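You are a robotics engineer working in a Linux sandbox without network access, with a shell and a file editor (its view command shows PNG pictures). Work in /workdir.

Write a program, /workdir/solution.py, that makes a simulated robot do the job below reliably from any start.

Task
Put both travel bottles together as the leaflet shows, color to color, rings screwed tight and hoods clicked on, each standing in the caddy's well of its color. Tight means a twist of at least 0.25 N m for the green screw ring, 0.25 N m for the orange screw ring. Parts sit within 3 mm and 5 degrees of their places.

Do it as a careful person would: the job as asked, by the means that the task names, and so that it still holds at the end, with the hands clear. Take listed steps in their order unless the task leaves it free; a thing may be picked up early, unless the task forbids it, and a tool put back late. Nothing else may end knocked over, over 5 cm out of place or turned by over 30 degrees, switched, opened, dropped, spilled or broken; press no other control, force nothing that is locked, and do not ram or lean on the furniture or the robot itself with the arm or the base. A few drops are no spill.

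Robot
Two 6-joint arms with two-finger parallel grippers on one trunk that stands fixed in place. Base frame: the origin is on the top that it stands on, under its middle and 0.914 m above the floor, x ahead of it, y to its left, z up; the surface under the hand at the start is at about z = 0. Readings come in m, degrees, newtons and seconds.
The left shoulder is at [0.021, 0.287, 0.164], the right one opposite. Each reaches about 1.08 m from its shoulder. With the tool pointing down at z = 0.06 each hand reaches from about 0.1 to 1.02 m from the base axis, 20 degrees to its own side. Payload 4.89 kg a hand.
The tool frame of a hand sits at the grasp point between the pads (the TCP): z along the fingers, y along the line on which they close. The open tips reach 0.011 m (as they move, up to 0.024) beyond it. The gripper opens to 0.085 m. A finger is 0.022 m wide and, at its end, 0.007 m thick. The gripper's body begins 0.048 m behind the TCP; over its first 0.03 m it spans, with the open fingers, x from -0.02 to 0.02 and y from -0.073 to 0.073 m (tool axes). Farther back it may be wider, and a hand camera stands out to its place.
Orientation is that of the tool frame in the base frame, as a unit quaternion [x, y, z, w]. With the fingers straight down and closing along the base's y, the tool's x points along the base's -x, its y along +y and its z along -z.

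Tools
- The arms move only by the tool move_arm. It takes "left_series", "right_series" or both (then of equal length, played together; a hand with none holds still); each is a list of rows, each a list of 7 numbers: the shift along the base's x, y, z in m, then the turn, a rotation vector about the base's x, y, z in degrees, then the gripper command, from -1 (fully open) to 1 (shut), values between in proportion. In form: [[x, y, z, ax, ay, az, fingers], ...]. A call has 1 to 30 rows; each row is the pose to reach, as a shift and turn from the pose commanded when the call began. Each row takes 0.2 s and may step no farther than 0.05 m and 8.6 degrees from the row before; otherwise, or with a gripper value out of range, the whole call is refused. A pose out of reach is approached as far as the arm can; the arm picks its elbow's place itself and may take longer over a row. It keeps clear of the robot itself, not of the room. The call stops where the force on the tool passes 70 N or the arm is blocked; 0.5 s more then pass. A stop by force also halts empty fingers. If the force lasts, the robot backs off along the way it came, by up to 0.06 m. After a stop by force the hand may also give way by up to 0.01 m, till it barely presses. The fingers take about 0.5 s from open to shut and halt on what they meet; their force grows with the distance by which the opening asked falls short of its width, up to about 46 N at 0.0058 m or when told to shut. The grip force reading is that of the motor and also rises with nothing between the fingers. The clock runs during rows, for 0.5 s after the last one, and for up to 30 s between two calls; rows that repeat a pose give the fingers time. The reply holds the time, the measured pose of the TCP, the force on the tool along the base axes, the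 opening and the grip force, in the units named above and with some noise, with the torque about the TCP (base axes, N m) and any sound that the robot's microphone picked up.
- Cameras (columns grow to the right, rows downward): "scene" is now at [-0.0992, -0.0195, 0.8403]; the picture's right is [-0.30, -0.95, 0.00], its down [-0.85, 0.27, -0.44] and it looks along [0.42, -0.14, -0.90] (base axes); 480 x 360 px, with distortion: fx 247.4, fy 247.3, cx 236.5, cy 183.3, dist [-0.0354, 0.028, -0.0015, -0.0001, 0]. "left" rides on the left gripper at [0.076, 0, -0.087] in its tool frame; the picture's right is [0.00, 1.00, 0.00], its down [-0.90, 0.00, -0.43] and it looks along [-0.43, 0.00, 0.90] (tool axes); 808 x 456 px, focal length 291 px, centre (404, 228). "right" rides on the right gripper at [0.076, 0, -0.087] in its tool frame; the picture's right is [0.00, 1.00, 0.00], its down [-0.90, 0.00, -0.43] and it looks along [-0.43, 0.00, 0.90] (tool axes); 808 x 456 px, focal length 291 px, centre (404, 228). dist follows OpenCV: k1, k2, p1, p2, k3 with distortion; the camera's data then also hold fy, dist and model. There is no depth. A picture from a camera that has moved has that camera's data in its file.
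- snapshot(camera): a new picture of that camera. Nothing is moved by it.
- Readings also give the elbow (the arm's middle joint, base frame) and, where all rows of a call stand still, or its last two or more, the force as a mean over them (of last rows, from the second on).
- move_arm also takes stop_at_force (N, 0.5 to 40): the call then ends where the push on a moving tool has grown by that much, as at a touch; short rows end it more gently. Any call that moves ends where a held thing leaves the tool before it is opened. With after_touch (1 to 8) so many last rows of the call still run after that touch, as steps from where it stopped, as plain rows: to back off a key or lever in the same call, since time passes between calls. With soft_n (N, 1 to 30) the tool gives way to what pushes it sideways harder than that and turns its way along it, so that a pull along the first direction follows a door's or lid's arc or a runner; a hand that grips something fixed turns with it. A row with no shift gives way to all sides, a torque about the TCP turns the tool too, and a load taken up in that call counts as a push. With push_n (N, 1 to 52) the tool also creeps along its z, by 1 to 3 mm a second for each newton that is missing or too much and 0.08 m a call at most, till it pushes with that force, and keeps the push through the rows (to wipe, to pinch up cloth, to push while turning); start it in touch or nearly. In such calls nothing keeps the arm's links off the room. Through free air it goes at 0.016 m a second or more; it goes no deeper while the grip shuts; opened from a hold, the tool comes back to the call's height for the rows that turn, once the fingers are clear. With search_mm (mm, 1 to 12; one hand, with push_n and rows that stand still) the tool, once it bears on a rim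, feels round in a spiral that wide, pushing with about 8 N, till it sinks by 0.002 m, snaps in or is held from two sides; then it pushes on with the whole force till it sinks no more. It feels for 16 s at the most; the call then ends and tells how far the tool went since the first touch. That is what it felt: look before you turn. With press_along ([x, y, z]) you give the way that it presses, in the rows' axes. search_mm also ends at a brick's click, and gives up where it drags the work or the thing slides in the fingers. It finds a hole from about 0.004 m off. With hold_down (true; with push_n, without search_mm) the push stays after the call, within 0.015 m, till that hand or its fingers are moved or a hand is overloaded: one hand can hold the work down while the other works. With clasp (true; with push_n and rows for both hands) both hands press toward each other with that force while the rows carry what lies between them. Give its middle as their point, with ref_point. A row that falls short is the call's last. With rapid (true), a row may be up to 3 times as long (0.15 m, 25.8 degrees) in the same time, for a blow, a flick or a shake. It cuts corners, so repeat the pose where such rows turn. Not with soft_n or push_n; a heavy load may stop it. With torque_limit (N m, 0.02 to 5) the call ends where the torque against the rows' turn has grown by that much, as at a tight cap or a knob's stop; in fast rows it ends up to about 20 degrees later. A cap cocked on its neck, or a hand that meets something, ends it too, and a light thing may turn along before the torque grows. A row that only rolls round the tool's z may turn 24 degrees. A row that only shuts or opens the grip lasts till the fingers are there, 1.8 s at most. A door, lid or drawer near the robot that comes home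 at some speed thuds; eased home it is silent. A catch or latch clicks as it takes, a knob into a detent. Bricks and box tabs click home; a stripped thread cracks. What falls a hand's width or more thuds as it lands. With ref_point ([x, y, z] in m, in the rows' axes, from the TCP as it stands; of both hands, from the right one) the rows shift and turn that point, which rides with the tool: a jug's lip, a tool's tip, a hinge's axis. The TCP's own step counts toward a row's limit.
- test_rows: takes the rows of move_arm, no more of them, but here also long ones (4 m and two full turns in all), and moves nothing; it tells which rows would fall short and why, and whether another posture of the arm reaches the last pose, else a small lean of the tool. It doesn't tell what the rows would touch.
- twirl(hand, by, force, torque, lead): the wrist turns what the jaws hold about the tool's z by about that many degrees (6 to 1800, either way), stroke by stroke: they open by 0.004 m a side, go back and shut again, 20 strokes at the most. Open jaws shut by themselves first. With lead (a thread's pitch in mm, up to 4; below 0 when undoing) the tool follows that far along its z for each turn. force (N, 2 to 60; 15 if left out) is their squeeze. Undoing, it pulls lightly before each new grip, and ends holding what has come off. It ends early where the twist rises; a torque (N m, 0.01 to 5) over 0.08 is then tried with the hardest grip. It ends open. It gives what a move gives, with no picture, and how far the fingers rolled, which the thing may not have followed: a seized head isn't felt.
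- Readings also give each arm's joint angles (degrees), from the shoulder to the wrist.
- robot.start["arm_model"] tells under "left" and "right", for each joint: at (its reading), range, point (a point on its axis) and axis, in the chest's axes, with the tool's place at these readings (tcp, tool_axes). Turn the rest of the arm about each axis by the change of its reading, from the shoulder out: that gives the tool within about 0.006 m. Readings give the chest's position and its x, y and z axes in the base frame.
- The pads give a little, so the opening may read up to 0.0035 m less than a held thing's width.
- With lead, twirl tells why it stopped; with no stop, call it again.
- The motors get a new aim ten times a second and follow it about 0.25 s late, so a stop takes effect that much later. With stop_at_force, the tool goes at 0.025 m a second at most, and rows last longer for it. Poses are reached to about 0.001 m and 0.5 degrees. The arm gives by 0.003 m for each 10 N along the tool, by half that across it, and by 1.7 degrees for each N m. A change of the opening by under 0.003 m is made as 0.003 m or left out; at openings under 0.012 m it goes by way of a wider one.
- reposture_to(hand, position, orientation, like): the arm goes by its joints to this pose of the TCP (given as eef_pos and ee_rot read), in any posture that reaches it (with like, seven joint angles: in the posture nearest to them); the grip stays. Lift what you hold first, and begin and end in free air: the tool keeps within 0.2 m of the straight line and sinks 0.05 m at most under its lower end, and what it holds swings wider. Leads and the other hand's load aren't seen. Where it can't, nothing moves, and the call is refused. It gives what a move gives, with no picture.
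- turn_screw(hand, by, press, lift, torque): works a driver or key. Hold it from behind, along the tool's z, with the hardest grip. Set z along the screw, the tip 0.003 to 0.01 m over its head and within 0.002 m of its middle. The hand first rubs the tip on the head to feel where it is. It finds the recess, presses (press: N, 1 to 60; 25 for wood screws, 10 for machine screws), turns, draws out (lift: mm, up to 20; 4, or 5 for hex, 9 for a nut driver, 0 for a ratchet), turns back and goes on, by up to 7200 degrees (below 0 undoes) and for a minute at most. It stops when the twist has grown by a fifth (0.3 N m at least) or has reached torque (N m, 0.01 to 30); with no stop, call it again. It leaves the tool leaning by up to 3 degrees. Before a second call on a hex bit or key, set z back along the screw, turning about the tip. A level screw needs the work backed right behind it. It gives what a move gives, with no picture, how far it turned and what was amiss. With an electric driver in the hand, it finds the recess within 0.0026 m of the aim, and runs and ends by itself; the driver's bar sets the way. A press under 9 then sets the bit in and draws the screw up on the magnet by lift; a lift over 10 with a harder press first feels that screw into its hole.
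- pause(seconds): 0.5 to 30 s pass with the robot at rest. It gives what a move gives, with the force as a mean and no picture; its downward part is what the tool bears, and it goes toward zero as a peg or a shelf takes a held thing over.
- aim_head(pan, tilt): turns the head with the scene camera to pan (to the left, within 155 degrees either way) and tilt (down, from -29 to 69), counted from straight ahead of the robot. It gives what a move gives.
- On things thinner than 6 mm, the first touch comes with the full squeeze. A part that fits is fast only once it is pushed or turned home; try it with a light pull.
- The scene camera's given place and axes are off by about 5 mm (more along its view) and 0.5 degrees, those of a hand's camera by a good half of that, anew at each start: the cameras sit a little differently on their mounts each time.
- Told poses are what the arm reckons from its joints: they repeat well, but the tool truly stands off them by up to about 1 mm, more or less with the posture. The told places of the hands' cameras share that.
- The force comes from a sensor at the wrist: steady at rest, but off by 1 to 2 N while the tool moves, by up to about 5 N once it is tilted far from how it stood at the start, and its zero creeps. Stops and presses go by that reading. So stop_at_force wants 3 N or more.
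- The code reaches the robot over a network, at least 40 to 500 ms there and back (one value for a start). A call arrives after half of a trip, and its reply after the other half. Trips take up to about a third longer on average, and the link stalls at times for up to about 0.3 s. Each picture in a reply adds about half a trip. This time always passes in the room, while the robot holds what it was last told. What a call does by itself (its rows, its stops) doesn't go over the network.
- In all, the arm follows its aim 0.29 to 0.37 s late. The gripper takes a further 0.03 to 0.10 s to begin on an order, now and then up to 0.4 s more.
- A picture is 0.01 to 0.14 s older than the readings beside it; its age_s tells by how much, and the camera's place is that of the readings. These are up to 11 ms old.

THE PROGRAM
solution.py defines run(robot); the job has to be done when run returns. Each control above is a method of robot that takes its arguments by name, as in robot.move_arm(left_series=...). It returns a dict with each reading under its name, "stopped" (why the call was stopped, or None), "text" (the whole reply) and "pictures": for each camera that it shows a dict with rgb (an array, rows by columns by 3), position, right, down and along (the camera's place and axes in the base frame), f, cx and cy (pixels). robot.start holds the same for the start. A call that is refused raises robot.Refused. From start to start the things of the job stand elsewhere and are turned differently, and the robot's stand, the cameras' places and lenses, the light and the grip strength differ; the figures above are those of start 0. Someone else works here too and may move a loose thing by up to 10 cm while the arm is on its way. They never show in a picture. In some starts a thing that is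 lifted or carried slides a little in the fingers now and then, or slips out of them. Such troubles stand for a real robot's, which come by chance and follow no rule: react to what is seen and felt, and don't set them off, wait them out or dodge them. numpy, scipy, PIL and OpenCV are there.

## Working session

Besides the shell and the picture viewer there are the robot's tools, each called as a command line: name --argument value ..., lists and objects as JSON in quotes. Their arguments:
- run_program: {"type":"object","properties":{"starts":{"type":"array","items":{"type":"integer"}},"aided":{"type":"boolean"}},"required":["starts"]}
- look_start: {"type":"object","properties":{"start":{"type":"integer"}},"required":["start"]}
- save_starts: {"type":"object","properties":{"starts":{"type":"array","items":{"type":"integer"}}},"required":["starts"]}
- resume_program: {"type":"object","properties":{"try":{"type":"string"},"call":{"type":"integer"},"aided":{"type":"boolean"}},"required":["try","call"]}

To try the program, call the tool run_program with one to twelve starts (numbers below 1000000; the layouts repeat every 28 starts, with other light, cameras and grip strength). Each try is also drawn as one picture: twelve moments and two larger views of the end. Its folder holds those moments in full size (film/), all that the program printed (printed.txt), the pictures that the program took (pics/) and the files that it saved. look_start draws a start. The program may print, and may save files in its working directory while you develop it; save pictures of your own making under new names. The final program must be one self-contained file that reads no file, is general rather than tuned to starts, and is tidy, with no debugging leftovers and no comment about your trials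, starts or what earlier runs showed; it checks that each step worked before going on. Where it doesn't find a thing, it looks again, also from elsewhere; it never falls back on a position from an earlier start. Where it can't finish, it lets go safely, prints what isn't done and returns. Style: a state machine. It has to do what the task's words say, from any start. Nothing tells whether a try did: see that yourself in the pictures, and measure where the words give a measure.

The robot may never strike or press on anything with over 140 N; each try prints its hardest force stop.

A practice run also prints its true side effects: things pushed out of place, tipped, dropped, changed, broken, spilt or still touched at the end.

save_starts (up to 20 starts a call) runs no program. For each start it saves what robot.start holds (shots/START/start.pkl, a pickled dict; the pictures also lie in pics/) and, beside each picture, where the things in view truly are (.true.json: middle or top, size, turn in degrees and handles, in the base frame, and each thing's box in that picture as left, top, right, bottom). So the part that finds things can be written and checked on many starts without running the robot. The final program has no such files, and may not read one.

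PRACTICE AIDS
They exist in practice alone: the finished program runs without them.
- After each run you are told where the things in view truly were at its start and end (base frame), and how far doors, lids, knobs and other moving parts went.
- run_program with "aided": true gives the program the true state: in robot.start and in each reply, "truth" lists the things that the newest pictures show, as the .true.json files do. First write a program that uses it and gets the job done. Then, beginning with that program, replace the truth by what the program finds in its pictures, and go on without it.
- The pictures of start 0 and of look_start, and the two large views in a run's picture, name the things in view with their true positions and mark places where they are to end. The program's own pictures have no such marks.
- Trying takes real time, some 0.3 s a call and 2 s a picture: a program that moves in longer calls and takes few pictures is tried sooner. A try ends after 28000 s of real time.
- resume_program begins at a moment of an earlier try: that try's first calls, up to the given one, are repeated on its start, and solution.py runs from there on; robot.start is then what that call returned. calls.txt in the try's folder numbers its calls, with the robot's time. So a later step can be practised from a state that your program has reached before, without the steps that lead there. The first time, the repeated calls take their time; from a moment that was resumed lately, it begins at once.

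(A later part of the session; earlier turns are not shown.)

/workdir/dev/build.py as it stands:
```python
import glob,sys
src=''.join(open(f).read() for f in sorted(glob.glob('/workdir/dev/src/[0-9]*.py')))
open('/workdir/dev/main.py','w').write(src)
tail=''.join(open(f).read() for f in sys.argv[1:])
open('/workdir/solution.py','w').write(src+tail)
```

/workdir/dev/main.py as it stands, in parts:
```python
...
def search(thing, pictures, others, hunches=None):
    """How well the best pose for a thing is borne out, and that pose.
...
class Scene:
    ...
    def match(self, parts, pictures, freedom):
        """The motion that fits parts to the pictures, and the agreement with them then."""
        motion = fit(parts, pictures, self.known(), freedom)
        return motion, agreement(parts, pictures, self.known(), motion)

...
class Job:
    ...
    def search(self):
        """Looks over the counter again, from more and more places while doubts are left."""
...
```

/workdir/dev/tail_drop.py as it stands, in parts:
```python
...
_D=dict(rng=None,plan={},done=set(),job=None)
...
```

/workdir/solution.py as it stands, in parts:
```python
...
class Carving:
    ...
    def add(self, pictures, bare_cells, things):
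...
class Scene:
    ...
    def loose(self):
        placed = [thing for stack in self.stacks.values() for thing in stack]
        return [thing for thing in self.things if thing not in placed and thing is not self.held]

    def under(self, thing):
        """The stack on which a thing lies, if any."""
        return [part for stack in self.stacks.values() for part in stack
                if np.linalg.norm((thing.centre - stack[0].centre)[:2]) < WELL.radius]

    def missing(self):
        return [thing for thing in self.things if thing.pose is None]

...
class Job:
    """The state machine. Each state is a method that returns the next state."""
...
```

```bash
cd /workdir && cat dev/tr.sh; dev/tr.sh 029_start61 "does not sit" 14 1 | cut -c1-190; dev/tr.sh 029_start62 "short of its" 9 2 | cut -c1-190;  dev/tr.sh 029_start52 "TROUBLE.*\(slipped\|left the\|way out\)" 7 3 | cut -c1-250
```

```text
#!/bin/bash
# tr.sh RUN pattern [lines-before] [max]: the last approach line and the moves before each trouble
awk -v pat="$2" -v nb=${3:-3} -v mx=${4:-9} '/^APPROACH/{getline a} /^   #|^   fit|^   sits/{h[++n]=$0} /^TROUBLE/&&$0~pat&&c++<mx{print a; for(i=n-nb+1;i<=n;i++) print h[i]; print}' /workdir/runs/$1/log.txt | sed "s/ foot [-0-9. ]*tilt/ tilt/; s/ yaw .*//; s/{'stop_at_force': 6.0}/S/; s/ stopped in row.*/ STOP/; s/ Tz [-0-9.]*//" | cut -c1-150
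   blue vent 342.3 -261.5 14.2 tilt 73 left lean 75 tries 2  park -18.0 cost 7.9
   #230 t410 l n8 [-79.0 119.9 124.7]  -> 269.9 -185.6 245.3 F -1.3 0.4 -1.4 w 12.9 g 18 q6 -8
   #231 t411 l n3 [-65.0 49.3 -30.6]  -> 204.4 -136.3 214.8 F -0.5 0.1 -1.6 w 12.9 g 18 q6 -4
   fit  blue vent dof 4 score 0.76 moved -0.6 0.1 0.6 tilt 0.2 ERR -2.1 0.3 0.5 tilt 1
   fit  blue vent dof 4 score 0.76 moved -0.7 0.2 8.5 tilt 0.1 ERR -2.1 0.3 0.4 tilt 1
   fit  blue vent dof 4 score 0.28 moved -0.7 1.6 -5.9 tilt 0.1 ERR -2.2 1.8 -21.9 tilt 1
   fit well orange bottle dof 2 score -1.00 moved 0.0 0.0 0.0 tilt 0.0 ERR -0.1 -1.6 -0.5 tilt 0
   #233 t412 l n1 [0.6 0.1 -0.2]  -> 205.6 -135.8 213.8 F -0.1 -0.2 -2.2 w 12.9 g 19 q6 -4
   #234 t416 l n15 [-0.0 -0.1 -73.9] S -> 205.4 -136.0 140.6 F -0.9 0.6 -0.7 w 12.9 g 19 q6 -4
   #235 t418 l n4 [0.0 -0.0 -6.1] S -> 205.3 -135.9 134.7 F -1.2 0.6 -0.7 w 12.9 g 18 q6 -4
   #236 t419 l n2 [0.0 0.0 0.0]  -> 205.2 -136.0 134.6 F -1.1 0.2 -0.9 w 28.4 g 0 q6 -4
   #237 t421 l n6 [0.1 -0.1 79.9]  -> 205.3 -136.5 214.0 F -1.1 1.2 -1.2 w 28.4 g 0 q6 -4
   fit well orange bottle dof 2 score -1.00 moved 0.0 0.0 0.0 tilt 0.0 ERR -1.1 -1.6 -0.5 tilt 0
   fit  blue vent dof 2 score -1.00 moved 0.0 0.0 0.0 tilt 0.0 ERR -1.1 -0.6 0.5 tilt 0
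   sits blue vent False 
TROUBLE the blue vent does not sit in its place
   green hood 95.2 -120.4 28.6 tilt 109 left lean 75 tries 2  park -85.0 cost 4.9
   #432 t891 l n4 [-0.4 0.3 110.1]  -> 85.5 -163.4 215.0 F -0.5 -0.5 -0.3 w 55.2 g 14 q6 -20
   #433 t896 l n22 [177.4 99.4 -0.1]  -> 262.3 -64.4 214.9 F -2.3 -1.3 -1.5 w 55.2 g 15 q6 158
   #434 t897 l n1 [1.3 0.4 0.1]  -> 263.3 -64.0 214.6 F -2.0 -1.2 -1.2 w 55.2 g 14 q6 160
   #435 t898 l n1 [0.1 0.1 -7.6]  -> 263.7 -62.8 207.2 F -1.5 -1.5 -0.6 w 55.2 g 14 q6 160
   fit  green hood dof 3 score 0.87 moved 2.4 1.7 0.8 tilt 0.1 ERR 3.5 3.1 1.9 tilt 2
   fit  green hood dof 3 score 0.87 moved 2.3 1.6 8.8 tilt 0.1 ERR 3.4 3.0 1.8 tilt 2
   fit well+bottle green ring dof 2 score -1.00 moved 0.0 0.0 0.0 tilt 0.0 ERR 0.1 -0.5 -0.5 tilt 0
   #437 t900 l n1 [-2.4 -1.9 -0.0]  -> 260.9 -65.1 207.4 F -2.0 -1.3 -1.1 w 55.2 g 15 q6 160
   #438 t904 l n15 [0.1 -0.1 -74.1] S -> 261.7 -64.7 139.2 F -2.3 -1.1 -2.1 w 58.0 g 25 q6 160 STOP
TROUBLE the green hood stopped 12 mm short of its place
   green hood 95.2 -120.4 28.6 tilt 109 left lean 75 tries 2  park -85.0 cost 4.9
   #440 t912 l n21 [35.5 227.7 46.7]  -> 296.8 161.6 254.2 F -2.1 -0.5 -1.0 w 58.0 g 25 q6 13
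   #441 t917 l n22 [-17.7 -189.8 -43.6]  -> 279.6 -28.4 211.1 F -0.1 0.9 -0.4 w 58.0 g 25 q6 -150
   #442 t918 l n3 [7.3 -25.3 -3.4]  -> 286.7 -53.6 207.5 F 0.7 0.4 -0.8 w 58.0 g 25 q6 -170
   fit  green hood dof 3 score 0.83 moved 2.2 -0.0 3.2 tilt 0.3 ERR -3.5 0.2 3.5 tilt 8
   fit  green hood dof 3 score 0.68 moved 2.6 -0.2 0.7 tilt 0.3 ERR -3.1 0.1 -7.0 tilt 8
   fit well+bottle green ring dof 2 score -1.00 moved 0.0 0.0 0.0 tilt 0.0 ERR 0.1 -0.5 -0.5 tilt 0
   #444 t920 l n1 [-2.3 0.0 -0.1]  -> 284.2 -53.2 207.6 F 0.2 0.0 -0.4 w 58.0 g 25 q6 -170
   #445 t924 l n15 [0.0 -0.0 -74.1] S -> 284.7 -54.4 136.5 F 0.4 0.0 0.1 w 58.0 g 24 q6 -170
   #446 t926 l n5 [-0.4 1.1 -9.3] S -> 284.2 -54.4 133.5 F -0.1 0.1 -1.2 w 58.0 g 25 q6 -170 STOP
TROUBLE the green hood stopped 6 mm short of its place
   grey teat 448.0 -97.3 20.0 tilt 0 right lean 0 tries 2  park -18.0 cost 0.5
   fit  grey teat dof 2 score 0.87 moved -0.9 -0.8 0.0 tilt 0.0 ERR -1.9 -0.1 0.0 tilt 0
   #158 t265 r n1 [-0.9 -0.8 0.1]  -> 446.7 -98.2 108.0 F 0.0 -0.1 0.5 w 60.5 g 0 q6 -26
   #159 t269 r n16 [0.1 0.0 -80.0] S -> 447.3 -98.3 28.3 F -0.2 -0.1 0.4 w 60.5 g 0 q6 -26
   fit  grey teat dof 2 score 0.77 moved -0.1 -0.1 0.0 tilt 0.0 ERR -2.0 -0.2 0.0 tilt 0
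   #161 t270 r n1 [-0.1 -0.1 -0.1] S -> 447.3 -98.3 28.3 F -0.1 0.0 0.4 w 60.5 g 0 q6 -26
   #162 t272 r n2 [0.0 0.0 0.0]  -> 447.0 -98.3 27.8 F 0.0 0.3 0.5 w 28.4 g 3 q6 -26 STOP
   #163 t273 r n6 [0.1 0.2 80.3]  -> 447.1 -98.2 71.3 F -0.1 0.0 0.3 w 27.4 g 0 q6 -26 STOP
TROUBLE the right hand was stopped on its way out: STOP
   grey teat 446.2 -95.9 20.0 tilt 0 right lean 0 tries 2  park -18.0 cost 0.5
   fit  grey teat dof 2 score 0.88 moved -0.8 -0.5 0.0 tilt 0.0 ERR -1.6 -0.4 0.0 tilt 0
   #179 t298 r n1 [-0.8 -0.5 -0.1]  -> 445.9 -96.0 108.4 F -0.1 -0.2 0.8 w 60.5 g 0 q6 -25
   #180 t302 r n17 [-0.1 -0.1 -80.1] S -> 445.2 -96.4 27.7 F -0.1 0.1 0.2 w 60.5 g 0 q6 -25
   fit  grey teat dof 2 score 0.79 moved -0.4 -0.0 0.0 tilt 0.0 ERR -2.0 -0.4 0.0 tilt 0
   #182 t303 r n1 [-0.3 -0.0 0.1] S -> 445.2 -96.4 27.8 F 0.0 0.0 0.4 w 60.5 g 0 q6 -25
   #183 t305 r n2 [0.0 0.0 0.0]  -> 445.2 -96.4 28.1 F -0.1 -0.1 0.7 w 28.1 g 10 q6 -25 STOP
   #184 t306 r n6 [0.2 0.0 80.0]  -> 445.2 -96.4 68.8 F -0.1 -0.5 0.3 w 26.6 g 0 q6 -25 STOP
TROUBLE the right hand was stopped on its way out: STOPawk: warning: escape sequence `\(' treated as plain `('
awk: warning: escape sequence `\|' treated as plain `|'
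awk: warning: escape sequence `\)' treated as plain `)'
```

```bash
cd /workdir && grep -n "#162 \|#163 \|#183 \|#184 " runs/029_start52/log.txt | cut -c1-420; sed -n '/#184 /,$p' runs/029_start52/log.txt | grep -A12 -m1 "^GRASP" | cut -c1-260; echo; grep -h "n2 \[0.0 0.0 0.0\].* w 2[6-9]\.. g" runs/02[5-9]_*/log.txt | awk '{for(i=1;i<=NF;i++) if($i=="w") print $(i+1), $(i+3), ($0~/stopped/)?"S":""}' | sort | uniq -c | sort -k2n | awk '{printf "%s:%s/%s%s ", $1,$2,$3,$4}'
```

```text
236:   #162 t272 r n2 [0.0 0.0 0.0]  -> 447.0 -98.3 27.8 F 0.0 0.3 0.5 Tz 0.03 w 28.4 g 3 q6 -26 stopped in row 2 (right hand): the held thing left the tool; the commanded pose is now the measured one
237:   #163 t273 r n6 [0.1 0.2 80.3]  -> 447.1 -98.2 71.3 F -0.1 0.0 0.3 Tz 0.01 w 27.4 g 0 q6 -26 stopped in row 4 (right hand): the held thing left the tool; the commanded pose is now the measured one
239:RECOVER #163 real 461
264:   #183 t305 r n2 [0.0 0.0 0.0]  -> 445.2 -96.4 28.1 F -0.1 -0.1 0.7 Tz 0.04 w 28.1 g 10 q6 -25 stopped in row 2 (right hand): the held thing left the tool; the commanded pose is now the measured one
265:   #184 t306 r n6 [0.2 0.0 80.0]  -> 445.2 -96.4 68.8 F -0.1 -0.5 0.3 Tz 0.02 w 26.6 g 0 q6 -25 stopped in row 4 (right hand): the held thing left the tool; the commanded pose is now the measured one
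267:RECOVER #184 real 499
GRASP #230 real 636
   #231 t397 r n1 [-1.6 -0.1 -0.0]  -> 445.0 -93.8 108.3 F 0.0 -0.1 0.5 Tz 0.04 w 60.1 g 0 q6 -25
   #232 t401 r n17 [-0.0 -0.1 -80.1] {'stop_at_force': 6.0} -> 445.4 -93.6 28.2 F 0.2 -0.6 0.5 Tz 0.04 w 60.1 g 0 q6 -25
   pic 87 #233
   fit  grey teat dof 2 score 0.80 moved 0.3 -0.3 0.0 foot 0.3 -0.3 0.0 tilt 0.0 ERR -1.8 -0.5 0.0 tilt 0 yaw 115.0
   #234 t402 r n1 [0.2 -0.5 -0.0] {'stop_at_force': 6.0} -> 445.3 -94.7 28.3 F 0.2 -0.4 0.6 Tz 0.04 w 60.1 g 0 q6 -25
   #235 t403 r n2 [0.0 0.0 0.0]  -> 445.3 -94.7 28.5 F 0.1 -0.5 1.1 Tz 0.03 w 28.1 g 3 q6 -25
   #236 t405 r n6 [-0.3 0.4 79.9]  -> 445.0 -94.1 108.4 F 0.2 -0.8 -0.4 Tz 0.01 w 28.1 g 3 q6 -25
   pic 88 #237
   fit  grey teat dof 3 score 0.89 moved -0.2 0.7 -0.9 foot -0.2 0.7 -0.9 tilt 0.1 ERR -1.3 -0.1 -1.0 tilt 0 yaw 115.0
   fit  grey teat dof 3 score 0.89 moved 0.4 1.7 5.4 foot 0.4 1.7 5.4 tilt 0.1 ERR -0.6 0.8 -2.7 tilt 0 yaw 115.0
CARRY #237 real 646
   #238 t406 r n3 [0.7 -0.0 70.4]  -> 445.5 -94.0 178.4 F 0.1 -0.2 0.2 Tz 0.02 w 39.6 g 0 q6 -25

1:26.4/0 1:26.4/4 1:26.4/6 1:26.5/4 1:26.5/5 1:26.5/5S 1:26.5/6S 1:26.6/0 1:26.6/5 1:26.7/3 1:26.7/4 6:26.7/0 1:26.8/4 1:26.8/5S 2:26.8/5 3:26.8/0 1:26.9/4 1:26.9/6 2:26.9/3 6:26.9/0 3:27.2/0 3:27.2/4 1:27.3/0 3:27.3/6 1:27.4/3 1:27.5/2 1:27.5/4 2:27.5/0 3:27.5/3S 7:27.5/3 1:27.6/2S 1:27.6/4S 1:27.6/5 2:27.6/0 3:27.6/2 5:27.6/4 9:27.6/3 1:27.7/3S 1:27.7/4 2:27.7/0 2:27.7/2 4:27.7/3 2:27.8/3 1:27.9/0 1:27.9/2S 1:27.9/5 2:27.9/2 2:27.9/3 3:27.9/3S 10:27.9/4 1:28.0/2 6:28.0/4 7:28.0/3 1:28.1/10S 1:28.1/2S 1:28.1/5S 1:28.1/6S 2:28.1/4S 3:28.1/3S 4:28.1/2 9:28.1/4 15:28.1/3 1:28.2/3 2:28.3/3 5:28.3/0 1:28.4/3S 1:28.4/6S 2:28.4/3 2:28.4/4 5:28.4/0 5:28.5/0 15:28.7/0 43:28.8/0 33:28.9/0 1:29.0/0 1:29.1/0 1:29.2/0 1:29.3/0 
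```

```bash
cd /workdir && python3 - <<'E'
import glob,re,collections
for f in sorted(glob.glob('/workdir/runs/02[5-9]_*/log.txt')):
    L=open(f).read().splitlines(); st=''; th=''
    for i,l in enumerate(L):
        if re.match('[A-Z_]+ #',l): st=l.split()[0]
        if l.startswith('APPROACH'): th=L[i+1].strip()
        if l.startswith('TROUBLE') and 'dev drop' not in l and re.search('slipp|way out|on its way:|good grip',l):
            m=[x for x in L[i-3:i] if x.startswith('   #')]
            print(f.split('/')[3],st,re.sub(r' tries.*','',th),'|',l[8:60],'|',m and re.search(r'-> \S+ \S+ (\S+).*( w \S+ g \S+)',m[-1]).groups())
E
```

```text
025_start1 GRASP green bottle 169.5 50.4 52.5 tilt 0 left lean 0 | the left hand was stopped on its way out: stopped in | ('154.8', ' w 50.4 g 0')
025_start13 GRASP green hood 499.5 -262.4 28.0 tilt 0 right lean 0 | the right hand was stopped on its way out: stopped i | ('108.3', ' w 52.4 g 0')
025_start16 CARRY green hood 313.4 -293.5 28.0 tilt 0 right lean 0 | the right arm was stopped on its way: stopped in row | ('178.7', ' w 50.8 g 0')
025_start17 GRASP grey teat 499.0 52.3 20.0 tilt 0 right lean 0 | the right hand was stopped on its way out: stopped i | ('51.1', ' w 26.9 g 0')
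026_start12 GRASP blue vent 427.5 14.4 36.5 tilt 0 right lean 0 | the right hand was stopped on its way out: stopped i | ('166.6', ' w 7.5 g 0')
026_start24 GRASP blue vent 348.5 -150.2 36.5 tilt 0 left lean 0 | the left hand was stopped on its way out: stopped in | ('166.6', ' w 8.1 g 0')
027_start29 GRASP grey teat 260.0 209.4 12.3 tilt 113 left lean 90 | the fingers did not get a good grip on the grey teat | ('26.0', ' w 35.9 g 0')
027_start29 GRASP grey teat 261.2 210.7 12.0 tilt 113 left lean 90 | the fingers did not get a good grip on the grey teat | ('25.8', ' w 30.0 g 0')
027_start31 GRASP green hood 223.1 -318.8 27.8 tilt 180 right lean 165 | the fingers did not get a good grip on the green hoo | ('54.8', ' w 59.2 g 31')
027_start34 GRASP green bottle 384.5 -78.6 52.5 tilt 0 left lean 0 | the left hand was stopped on its way out: stopped in | ('154.9', ' w 50.4 g 0')
027_start34 GRASP blue vent 264.9 -48.2 57.2 tilt 0 left lean 0 | the fingers did not get a good grip on the blue vent | ('107.3', ' w 8.5 g 0')
027_start36 GRASP orange bottle 102.0 93.3 52.5 tilt 0 right lean 0 | the right hand was stopped on its way out: stopped i | ('155.1', ' w 50.8 g 0')
027_start38 GRASP grey teat 469.8 -392.6 11.6 tilt 113 right lean 90 | the right hand was stopped on its way out: stopped i | ('26.7', ' w 25.9 g 5')
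027_start38 GRASP grey teat 470.5 -391.4 12.2 tilt 113 right lean 90 | the right hand was stopped on its way out: stopped i | ('36.1', ' w 28.1 g 2')
027_start39 CARRY blue vent 470.1 -389.3 17.1 tilt 79 right lean 60 | the right arm was stopped on its way: stopped in row | ('305.2', ' w 7.2 g 0')
028_start40 CARRY green bottle 426.1 -64.1 52.5 tilt 0 right lean 0 | the right arm was stopped on its way: stopped in row | ('185.1', ' w 50.2 g 0')
028_start44 SEARCH orange bottle 213.5 335.6 52.5 tilt 0 left lean 15 | the left arm was stopped on its way: stopped in row  | ('251.8', ' w 84.6 g 0')
028_start44 SEARCH orange bottle 213.5 335.6 52.5 tilt 0 left lean 15 | the left arm was stopped on its way: stopped in row  | ('253.2', ' w 84.6 g 0')
028_start44 SEARCH orange bottle 213.5 335.6 52.5 tilt 0 left lean 15 | the left arm was stopped on its way: stopped in row  | ('262.0', ' w 84.6 g 0')
028_start44 SEARCH orange bottle 213.5 335.6 52.5 tilt 0 left lean 15 | the left arm was stopped on its way: stopped in row  | ('320.1', ' w 84.6 g 0')
028_start48 GRASP green bottle 502.9 25.0 52.5 tilt 0 right lean 0 | the right hand was stopped on its way out: stopped i | ('144.5', ' w 49.7 g 0')
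028_start49 GRASP green bottle 265.1 165.5 52.5 tilt 0 left lean 0 | the fingers did not get a good grip on the green bot | ('74.6', ' w 80.1 g 0')
029_start52 GRASP grey teat 448.0 -97.3 20.0 tilt 0 right lean 0 | the right hand was stopped on its way out: stopped i | ('71.3', ' w 27.4 g 0')
029_start52 GRASP grey teat 446.2 -95.9 20.0 tilt 0 right lean 0 | the right hand was stopped on its way out: stopped i | ('68.8', ' w 26.6 g 0')
029_start56 CARRY blue vent 557.5 -190.7 36.5 tilt 0 right lean 15 | the right arm was stopped on its way: stopped in row | ('235.9', ' w 8.0 g 0')
029_start57 CARRY green hood 17.4 -278.4 27.8 tilt 180 right lean 150 | the right arm was stopped on its way: stopped in row | ('124.4', ' w 52.0 g 0')
029_start57 CARRY green hood 296.7 -320.1 28.0 tilt 0 left lean 15 | the left arm was stopped on its way: stopped in row  | ('225.3', ' w 52.5 g 0')
```

```bash
cd /workdir && cat > dev/tail_push.py <<'E'


# ================= dev: pushes on purpose
_choose=Job.choose; _P=set()
def choose(self):
    for th in self.scene.loose():
        if th.pose is not None and id(th) in _D['done'] and id(th) not in _P and not self.scene.held and not self.scene.missing() and not self.scene.under(th):
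            _P.add(id(th)); self.cramped.append(th)
    return _choose(self)
Job.choose=choose
E
python3 dev/build.py dev/tail_log.py dev/tail_drop.py dev/tail_push.py; python3 -c "import ast;ast.parse(open('/workdir/solution.py').read())"
```

```text
(no output)
```

run_program --starts '[64,65,66,67,68,69,70,71,72,73,74,75]' --aided true

```text
start 64: the program ran to its end; ended at 1042 s after 454 calls; force stops 0; side effects: none; picture: runs/031_start64/film.png
truly, at the start (base frame, m): bottle caddy middle [0.329, -0.112, 0.019], turned 89.0 degrees; bottle vent middle [0.349, -0.452, 0.036], turned 170.0 degrees; bottle teat middle [0.331, -0.549, 0.02], turned -138.0 degrees; orange travel bottle middle [0.102, 0.094, 0.053], turned 146.0 degrees; bottle vent middle [0.423, -0.156, 0.036], turned -178.0 degrees; bottle teat middle [0.176, 0.279, 0.02], turned -154.0 degrees; green screw ring middle [0.192, -0.146, 0.01], turned -69.0 degrees; green bottle hood middle [0.519, -0.275, 0.028], turned -18.0 degrees; orange screw ring middle [0.204, 0.018, 0.01], turned 126.0 degrees; orange bottle hood middle [0.247, -0.308, 0.028], turned -72.0 degrees; drying stand middle [0.43, -0.325, 0.034], turned -90.0 degrees; bottle leaflet middle [0.403, 0.221, 0.133], turned -84.0 degrees; stretch wrap roll middle [0.75, -0.4, 0.075], turned 90.0 degrees; scanner cradle cord middle [0.738, 0.023, 0.011]; packing tape roll middle [0.78, -0.52, 0.024], turned 90.0 degrees
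truly, at the end (base frame, m): bottle caddy middle [0.329, -0.114, 0.019], turned 88.0 degrees; green travel bottle middle [0.329, -0.163, 0.059], turned -79.0 degrees; bottle vent middle [0.331, -0.063, 0.089], turned -133.0 degrees; orange travel bottle middle [0.331, -0.064, 0.059], turned 104.0 degrees; green screw ring middle [0.329, -0.163, 0.108], turned 74.0 degrees; green bottle hood middle [0.329, -0.163, 0.131], turned 23.0 degrees; orange screw ring middle [0.331, -0.064, 0.108], turned -86.0 degrees; orange bottle hood middle [0.331, -0.064, 0.131], turned -79.0 degrees; sealed water bottle middle [0.65, 0.49, 0.101], turned 90.0 degrees; drying stand middle [0.43, -0.325, 0.034], turned -90.0 degrees; bottle leaflet middle [0.403, 0.221, 0.133], turned -84.0 degrees; stretch wrap roll middle [0.75, -0.4, 0.075], turned 90.0 degrees
truly, parts that move: label roll cover turns from 0 (shut) to 100 (open) degrees: -0 at the start, -0 to -0 on the way, -0 at the end; label text dial turns from -60 (shut) to 60 (open) degrees: -60 at the start, -60 to -60 on the way, -60 at the end; scan button slides from 0 (shut) to 2 (open) mm: -0 at the start, -0 to -0 on the way, -0 at the end; wrap top drawer slides from 0 (shut) to 430 (open) mm: 0 at the start, 0 to 0 on the way, 0 at the end; serving drawer slides from 0 (shut) to 430 (open) mm: 0 at the start, 0 to 0 on the way, 0 at the end; wrap second drawer slides from 0 (shut) to 430 (open) mm: 0 at the start, 0 to 0 on the way, 0 at the end
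Setback: the right arm was stopped on its way: dev drop.
Setback: the left hand was stopped on its way out: dev drop.
Both bottles are put together and stand in their wells.

start 65: the program ran to its end; ended at 1829 s after 801 calls; force stops 0; side effects: none; picture: runs/031_start65/film.png
truly, at the start (base frame, m): bottle caddy middle [0.197, -0.04, 0.019], turned -143.0 degrees; green travel bottle middle [0.406, -0.004, 0.053], turned 160.0 degrees; bottle vent middle [0.207, -0.192, 0.036], turned -171.0 degrees; bottle teat middle [0.561, -0.181, 0.02], turned 88.0 degrees; orange travel bottle middle [0.266, 0.328, 0.053], turned -114.0 degrees; bottle vent middle [0.508, -0.283, 0.036], turned 133.0 degrees; bottle teat middle [0.116, 0.162, 0.02], turned -71.0 degrees; green screw ring middle [0.315, -0.268, 0.01], turned 67.0 degrees; orange screw ring middle [0.286, 0.147, 0.01], turned 90.0 degrees; orange bottle hood middle [0.403, -0.406, 0.028], turned 41.0 degrees; drying stand middle [0.43, -0.225, 0.034], turned -90.0 degrees; scanner cradle cord middle [0.738, 0.123, 0.011]; stretch wrap roll middle [0.75, -0.3, 0.075], turned 90.0 degrees; label printer cord middle [0.752, -0.117, 0.011]; bottle leaflet middle [0.462, 0.289, 0.133], turned -98.0 degrees; label roll cover middle [0.878, -0.13, 0.111], turned to -0.0 degrees (shut 0.0, open 100.0)
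truly, at the end (base frame, m): bottle caddy middle [0.197, -0.04, 0.019], turned -143.0 degrees; green travel bottle middle [0.237, -0.01, 0.059], turned 169.0 degrees; bottle vent middle [0.237, -0.01, 0.089], turned 154.0 degrees; bottle teat middle [0.44, -0.03, 0.02], turned 107.0 degrees; orange travel bottle middle [0.156, -0.07, 0.059], turned -128.0 degrees; bottle vent middle [0.65, -0.222, 0.013], turned 90.0 degrees; bottle teat middle [0.116, 0.162, 0.02], turned -71.0 degrees; green screw ring middle [0.315, -0.268, 0.01], turned 67.0 degrees; green bottle hood middle [0.172, -0.279, 0.028], turned 88.0 degrees; orange screw ring middle [0.26, 0.361, 0.01], turned -152.0 degrees; orange bottle hood middle [0.403, -0.406, 0.028], turned 41.0 degrees; bottle leaflet middle [0.464, 0.289, 0.133], turned -97.0 degrees; sealed water bottle middle [0.65, 0.59, 0.101], turned 90.0 degrees; pothos cutting middle [0.496, -0.736, 0.115], turned 90.0 degrees; card terminal plug middle [0.68, 0.35, 0.068], turned 90.0 degrees; drying stand middle [0.43, -0.225, 0.034], turned -90.0 degrees
truly, parts that move: label roll cover turns from 0 (shut) to 100 (open) degrees: -0 at the start, -0 to -0 on the way, -0 at the end; label text dial turns from -60 (shut) to 60 (open) degrees: -60 at the start, -60 to -60 on the way, -60 at the end; scan button slides from 0 (shut) to 2 (open) mm: -0 at the start, -0 to -0 on the way, -0 at the end
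Setback: the left arm was stopped on its way: dev drop.
Setback: the hand met something on its way behind the orange bottle.
Setback: I find no clear grasp for a bottle.
Setback: I find no clear grasp for a bottle.
Setback: the right arm was stopped on its way: dev drop.
Setback: the hand met something on its way behind the blue vent.
Setback: the blue vent is not where it was.
Setback: the right arm was stopped on its way: dev drop.
Setback: the hand met something on its way behind the blue vent.
Setback: I find no clear grasp for a vent.
Setback: I find no clear grasp for a vent.
Setback: the hand met something on its way behind the blue vent.
Setback: the hand met something on its way behind the blue vent.
Setback: there is no clear way for the right arm.
Setback: I find no clear grasp for a vent.
Setback: the hand met something on its way behind the blue vent.
Setback: the hand met something on its way behind the blue vent.
Setback: the hand met something on its way to the blue vent.
Setback: the hand met something on its way behind the blue vent.
Setback: the hand met something on its way to the blue vent.
Setback: the hand met something on its way behind the blue vent.
Not done for the green bottle: put in the teat, put in the ring, put in the hood.
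Not done for the orange bottle: put in the vent, put in the teat, put in the ring, put in the hood.

start 66: the program ran to its end; ended at 1206 s after 663 calls; force stops 0; side effects: none; picture: runs/031_start66/film.png
truly, at the start (base frame, m): bottle caddy middle [0.292, 0.011, 0.019], turned -92.0 degrees; green travel bottle middle [0.395, 0.097, 0.053], turned 36.0 degrees; bottle vent middle [0.201, -0.169, 0.036], turned 141.0 degrees; bottle teat middle [0.31, -0.329, 0.02], turned 36.0 degrees; orange travel bottle middle [0.265, 0.173, 0.053], turned 128.0 degrees; bottle vent middle [0.428, -0.004, 0.036], turned -167.0 degrees; bottle teat middle [0.287, 0.306, 0.02], turned 95.0 degrees; green bottle hood middle [0.3, -0.434, 0.028], turned 71.0 degrees; orange screw ring middle [0.163, 0.276, 0.01], turned 135.0 degrees; orange bottle hood middle [0.224, -0.291, 0.028], turned -120.0 degrees; scanner cradle plug middle [0.63, 0.18, 0.068], turned 90.0 degrees; stretch wrap roll middle [0.7, -0.25, 0.075], turned 90.0 degrees; packing tape roll middle [0.73, -0.37, 0.024], turned 90.0 degrees; pothos cutting middle [0.446, -0.686, 0.115], turned 90.0 degrees; bottle leaflet middle [0.443, 0.368, 0.133], turned -89.0 degrees; label printer plug middle [0.63, -0.06, 0.068], turned 90.0 degrees
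truly, at the end (base frame, m): bottle caddy middle [0.291, 0.013, 0.019], turned -92.0 degrees; green travel bottle middle [0.293, 0.064, 0.059], turned 29.0 degrees; bottle vent middle [0.289, -0.037, 0.089], turned 155.0 degrees; orange travel bottle middle [0.29, -0.037, 0.059], turned 101.0 degrees; bottle vent middle [0.293, 0.064, 0.089], turned -167.0 degrees; green screw ring middle [0.293, 0.064, 0.108], turned -105.0 degrees; green bottle hood middle [0.293, 0.064, 0.131], turned 152.0 degrees; orange screw ring middle [0.29, -0.037, 0.108], turned -72.0 degrees; orange bottle hood middle [0.29, -0.037, 0.131], turned -88.0 degrees; bottle leaflet middle [0.443, 0.368, 0.133], turned -89.0 degrees; pothos cutting middle [0.446, -0.686, 0.115], turned 90.0 degrees; card terminal plug middle [0.63, 0.4, 0.068], turned 90.0 degrees; sealed water bottle middle [0.6, 0.64, 0.101], turned 90.0 degrees; glass plant bowl middle [0.445, -0.7, 0.063], turned 90.0 degrees; stretch wrap roll middle [0.7, -0.25, 0.075], turned 90.0 degrees
truly, parts that move: label roll cover turns from 0 (shut) to 100 (open) degrees: -0 at the start, -0 to -0 on the way, -0 at the end; label text dial turns from -60 (shut) to 60 (open) degrees: -60 at the start, -60 to -60 on the way, -60 at the end; label printer print button slides from 0 (shut) to 2 (open) mm: -0 at the start, -0 to -0 on the way, -0 at the end; scan button slides from 0 (shut) to 2 (open) mm: -0 at the start, -0 to -0 on the way, -0 at the end
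Setback: the right arm was stopped on its way: dev drop.
Setback: the right hand was stopped on its way out: dev drop.
Setback: the left hand was stopped on its way out: dev drop.
Setback: the fingers did not get a good grip on the grey teat.
Setback: the fingers did not get a good grip on the grey teat.
Setback: the left hand was stopped on its way out: dev drop.
Setback: the hand met something on its way behind the green ring.
Setback: the left arm was stopped on its way: dev drop.
Both bottles are put together and stand in their wells.

start 67: the program ran to its end; ended at 1046 s after 530 calls; force stops 0; side effects: none; picture: runs/031_start67/film.png
truly, at the start (base frame, m): bottle caddy middle [0.391, -0.066, 0.019], turned 176.0 degrees; green travel bottle middle [0.195, 0.011, 0.053], turned 27.0 degrees; bottle vent middle [0.343, -0.197, 0.036], turned -16.0 degrees; bottle teat middle [0.288, -0.386, 0.02], turned -84.0 degrees; orange travel bottle middle [0.167, 0.156, 0.053], turned -175.0 degrees; bottle vent middle [0.559, -0.235, 0.036], turned 85.0 degrees; bottle teat middle [0.301, 0.067, 0.02], turned -103.0 degrees; green screw ring middle [0.247, -0.153, 0.01], turned -86.0 degrees; orange screw ring middle [0.279, 0.401, 0.01], turned 58.0 degrees; orange bottle hood middle [0.238, -0.286, 0.028], turned -66.0 degrees; scanner cradle cord middle [0.738, 0.123, 0.011]; label printer cord middle [0.752, -0.117, 0.011]; drying stand middle [0.43, -0.225, 0.034], turned -90.0 degrees; pothos cutting middle [0.496, -0.736, 0.115], turned 90.0 degrees; label roll cover middle [0.878, -0.13, 0.111], turned to -0.0 degrees (shut 0.0, open 100.0); stretch wrap roll middle [0.75, -0.3, 0.075], turned 90.0 degrees
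truly, at the end (base frame, m): bottle caddy middle [0.393, -0.065, 0.019], turned 175.0 degrees; green travel bottle middle [0.444, -0.069, 0.059], turned -12.0 degrees; bottle vent middle [0.444, -0.069, 0.089], turned -12.0 degrees; orange travel bottle middle [0.344, -0.06, 0.059], turned 173.0 degrees; bottle vent middle [0.344, -0.06, 0.089], turned 101.0 degrees; green screw ring middle [0.444, -0.069, 0.108], turned 100.0 degrees; green bottle hood middle [0.444, -0.069, 0.131], turned 18.0 degrees; orange screw ring middle [0.344, -0.06, 0.108], turned 140.0 degrees; orange bottle hood middle [0.344, -0.06, 0.131], turned -4.0 degrees; bottle leaflet middle [0.459, 0.354, 0.133], turned -89.0 degrees; pothos cutting middle [0.496, -0.736, 0.115], turned 90.0 degrees; drying stand middle [0.43, -0.225, 0.034], turned -90.0 degrees; glass plant bowl middle [0.495, -0.75, 0.063], turned 90.0 degrees
truly, parts that move: label roll cover turns from 0 (shut) to 100 (open) degrees: -0 at the start, -0 to -0 on the way, -0 at the end; label text dial turns from -60 (shut) to 60 (open) degrees: -60 at the start, -60 to -60 on the way, -60 at the end; scan button slides from 0 (shut) to 2 (open) mm: -0 at the start, -0 to -0 on the way, -0 at the end; serving drawer slides from 0 (shut) to 430 (open) mm: 0 at the start, 0 to 0 on the way, 0 at the end
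Setback: the right hand was stopped on its way out: dev drop.
Setback: the right arm was stopped on its way: dev drop.
Setback: the left hand was stopped on its way out: dev drop.
Setback: the left arm was stopped on its way: dev drop.
Both bottles are put together and stand in their wells.

start 68: the program ran to its end; ended at 1068 s after 518 calls; force stops 0; side effects: none; picture: runs/031_start68/film.png
truly, at the start (base frame, m): bottle caddy middle [0.321, 0.002, 0.019], turned -89.0 degrees; green travel bottle middle [0.425, -0.063, 0.053], turned 98.0 degrees; bottle vent middle [0.428, 0.014, 0.036], turned -95.0 degrees; orange travel bottle middle [0.169, 0.106, 0.053], turned -152.0 degrees; bottle vent middle [0.386, -0.377, 0.036], turned -56.0 degrees; bottle teat middle [0.306, 0.281, 0.02], turned -60.0 degrees; green screw ring middle [0.238, -0.206, 0.01], turned -87.0 degrees; green bottle hood middle [0.04, -0.178, 0.028], turned -75.0 degrees; orange screw ring middle [0.206, 0.2, 0.01], turned 154.0 degrees; orange bottle hood middle [0.202, -0.113, 0.028], turned 98.0 degrees; bottle leaflet middle [0.499, 0.322, 0.133], turned -91.0 degrees; drying stand middle [0.43, -0.225, 0.034], turned -90.0 degrees; scanner cradle cord middle [0.738, 0.123, 0.011]; stretch wrap roll middle [0.75, -0.3, 0.075], turned 90.0 degrees; label printer cord middle [0.752, -0.118, 0.011]; card terminal cord middle [0.752, 0.422, 0.009]
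truly, at the end (base frame, m): bottle caddy middle [0.321, 0.003, 0.019], turned -89.0 degrees; green travel bottle middle [0.322, 0.054, 0.059], turned 113.0 degrees; bottle teat middle [0.322, -0.046, 0.133], turned 146.0 degrees; orange travel bottle middle [0.322, -0.046, 0.059], turned 173.0 degrees; bottle vent middle [0.322, -0.046, 0.089], turned -15.0 degrees; green screw ring middle [0.322, 0.054, 0.108], turned 111.0 degrees; green bottle hood middle [0.322, 0.054, 0.131], turned -84.0 degrees; orange screw ring middle [0.322, -0.046, 0.108], turned -63.0 degrees; orange bottle hood middle [0.322, -0.046, 0.131], turned 71.0 degrees; bottle leaflet middle [0.499, 0.322, 0.133], turned -91.0 degrees; sealed water bottle middle [0.65, 0.59, 0.101], turned 90.0 degrees; pothos cutting middle [0.496, -0.736, 0.115], turned 90.0 degrees; card terminal plug middle [0.68, 0.35, 0.068], turned 90.0 degrees; drying stand middle [0.43, -0.225, 0.034], turned -90.0 degrees; glass plant bowl middle [0.495, -0.75, 0.063], turned 90.0 degrees
truly, parts that move: label roll cover turns from 0 (shut) to 100 (open) degrees: -0 at the start, -0 to -0 on the way, -0 at the end; scan button slides from 0 (shut) to 2 (open) mm: -0 at the start, -0 to -0 on the way, -0 at the end; wrap top drawer slides from 0 (shut) to 430 (open) mm: 0 at the start, 0 to 0 on the way, 0 at the end
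Setback: the right arm was stopped on its way: dev drop.
Setback: the grey teat stopped 5 mm short of its place.
Setback: the left hand was stopped on its way out: dev drop.
Setback: the left arm was stopped on its way: dev drop.
Both bottles are put together and stand in their wells.

start 69: the program ran to its end; ended at 1381 s after 628 calls; force stops 0; side effects: none; picture: runs/031_start69/film.png
truly, at the start (base frame, m): bottle caddy middle [0.418, 0.07, 0.019], turned 93.0 degrees; green travel bottle middle [0.291, 0.107, 0.053], turned -29.0 degrees; bottle vent middle [0.539, -0.044, 0.036], turned 4.0 degrees; bottle teat middle [0.351, -0.288, 0.02], turned -145.0 degrees; orange travel bottle middle [0.27, 0.236, 0.053], turned 26.0 degrees; bottle vent middle [0.304, 0.001, 0.036], turned 126.0 degrees; bottle teat middle [0.249, 0.377, 0.02], turned 28.0 degrees; green bottle hood middle [0.499, -0.262, 0.028], turned -126.0 degrees; orange screw ring middle [0.29, 0.489, 0.01], turned 99.0 degrees; orange bottle hood middle [0.206, 0.01, 0.028], turned -22.0 degrees; bottle leaflet middle [0.493, 0.427, 0.133], turned -88.0 degrees; drying stand middle [0.43, -0.125, 0.034], turned -90.0 degrees; stretch wrap roll middle [0.75, -0.2, 0.075], turned 90.0 degrees; label printer cord middle [0.752, -0.018, 0.011]; scanner cradle cord middle [0.738, 0.223, 0.011]; label roll cover middle [0.878, -0.03, 0.111], turned to -0.0 degrees (shut 0.0, open 100.0)
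truly, at the end (base frame, m): bottle caddy middle [0.418, 0.07, 0.019], turned 93.0 degrees; green travel bottle middle [0.42, 0.02, 0.059], turned -50.0 degrees; bottle vent middle [0.42, 0.021, 0.089], turned 14.0 degrees; bottle teat middle [0.42, 0.021, 0.133], turned -125.0 degrees; orange travel bottle middle [0.415, 0.121, 0.059], turned 16.0 degrees; bottle vent middle [0.416, 0.121, 0.089], turned 149.0 degrees; bottle teat middle [0.416, 0.192, 0.022], turned -8.0 degrees; green screw ring middle [0.172, -0.237, 0.01], turned -147.0 degrees; green bottle hood middle [0.499, -0.262, 0.028], turned -126.0 degrees; orange screw ring middle [0.29, 0.489, 0.01], turned 99.0 degrees; orange bottle hood middle [0.206, 0.01, 0.028], turned -22.0 degrees; bottle leaflet middle [0.493, 0.427, 0.133], turned -88.0 degrees; pothos cutting middle [0.496, -0.636, 0.115], turned 90.0 degrees; glass plant bowl middle [0.495, -0.65, 0.063], turned 90.0 degrees; sealed water bottle middle [0.65, 0.69, 0.101], turned 90.0 degrees
truly, parts that move: label roll cover turns from 0 (shut) to 100 (open) degrees: -0 at the start, -0 to -0 on the way, -0 at the end; scan button slides from 0 (shut) to 2 (open) mm: -0 at the start, -0 to -0 on the way, -0 at the end; wrap second drawer slides from 0 (shut) to 430 (open) mm: 0 at the start, 0 to 0 on the way, 0 at the end; label text dial turns from -60 (shut) to 60 (open) degrees: -60 at the start, -60 to -60 on the way, -60 at the end; label printer print button slides from 0 (shut) to 2 (open) mm: -0 at the start, -0 to -0 on the way, -0 at the end
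Setback: the left hand was stopped on its way out: dev drop.
Setback: the left arm was stopped on its way: dev drop.
Setback: I cannot find the grey teat.
Setback: I cannot find the grey teat.
Setback: I cannot find the grey teat.
Setback: I cannot find the grey teat.
Setback: I cannot find the grey teat.
Setback: I cannot find the grey teat.
Setback: I cannot find the grey teat.
Setback: I cannot find the grey teat.
Setback: I find no clear grasp for a teat.
Setback: I find no clear grasp for a teat.
Setback: I find no clear grasp for a teat.
Setback: I find no clear grasp for a teat.
Not done for the green bottle: put in the ring, put in the hood.
Not done for the orange bottle: put in the teat, put in the ring, put in the hood.

start 70: the program ran to its end; ended at 1607 s after 796 calls; force stops 0; side effects: none; picture: runs/031_start70/film.png
truly, at the start (base frame, m): bottle caddy middle [0.393, -0.012, 0.019], turned 20.0 degrees; green travel bottle middle [0.113, -0.166, 0.053], turned 102.0 degrees; bottle vent middle [0.374, -0.153, 0.036], turned -1.0 degrees; bottle teat middle [0.343, -0.298, 0.02], turned -17.0 degrees; orange travel bottle middle [0.167, 0.061, 0.053], turned 92.0 degrees; bottle vent middle [0.508, -0.276, 0.036], turned 49.0 degrees; bottle teat middle [0.204, 0.381, 0.02], turned 165.0 degrees; green screw ring middle [0.297, -0.172, 0.01], turned 14.0 degrees; green bottle hood middle [0.205, -0.318, 0.028], turned -167.0 degrees; orange screw ring middle [0.209, 0.269, 0.01], turned 79.0 degrees; orange bottle hood middle [0.353, -0.4, 0.028], turned 46.0 degrees; stretch wrap roll middle [0.75, -0.3, 0.075], turned 90.0 degrees; drying stand middle [0.43, -0.225, 0.034], turned -90.0 degrees; bottle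 leaflet middle [0.494, 0.309, 0.133], turned -92.0 degrees; scanner cradle cord middle [0.738, 0.123, 0.011]; packing tape roll middle [0.78, -0.42, 0.024], turned 90.0 degrees
truly, at the end (base frame, m): bottle caddy middle [0.396, -0.01, 0.019], turned 20.0 degrees; green travel bottle middle [0.349, -0.028, 0.059], turned -2.0 degrees; bottle vent middle [0.443, 0.007, 0.089], turned 14.0 degrees; orange travel bottle middle [0.444, 0.007, 0.059], turned 61.0 degrees; bottle vent middle [0.349, -0.028, 0.089], turned 82.0 degrees; bottle teat middle [0.443, 0.007, 0.133], turned 135.0 degrees; green screw ring middle [0.349, -0.028, 0.108], turned -171.0 degrees; green bottle hood middle [0.349, -0.028, 0.131], turned -145.0 degrees; orange screw ring middle [0.444, 0.007, 0.108], turned -95.0 degrees; orange bottle hood middle [0.444, 0.007, 0.131], turned 114.0 degrees; bottle leaflet middle [0.494, 0.309, 0.133], turned -92.0 degrees; sealed water bottle middle [0.65, 0.59, 0.101], turned 90.0 degrees; pothos cutting middle [0.496, -0.736, 0.115], turned 90.0 degrees; card terminal plug middle [0.68, 0.35, 0.068], turned 90.0 degrees; drying stand middle [0.43, -0.225, 0.034], turned -90.0 degrees; glass plant bowl middle [0.495, -0.75, 0.063], turned 90.0 degrees
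truly, parts that move: label roll cover turns from 0 (shut) to 100 (open) degrees: -0 at the start, -0 to -0 on the way, -0 at the end
Setback: the right hand was stopped on its way out: stopped in row 6 (right hand): the held thing left the tool; the commanded pose is now the measured one.
Setback: the right hand was stopped on its way out: stopped in row 6 (right hand): the held thing left the tool; the commanded pose is now the measured one.
Setback: the left arm was stopped on its way: dev drop.
Setback: the right hand was stopped on its way out: dev drop.
Setback: the right hand was stopped on its way out: dev drop.
Setback: the hand met something on its way behind the grey teat.
Setback: the left arm was stopped on its way: dev drop.
Setback: the hand met something on its way behind the orange ring.
Setback: the right arm was stopped on its way: dev drop.
Setback: the orange hood is not where it was.
Both bottles are put together and stand in their wells.

start 71: the program ran to its end; ended at 1019 s after 496 calls; force stops 0; side effects: none; picture: runs/031_start71/film.png
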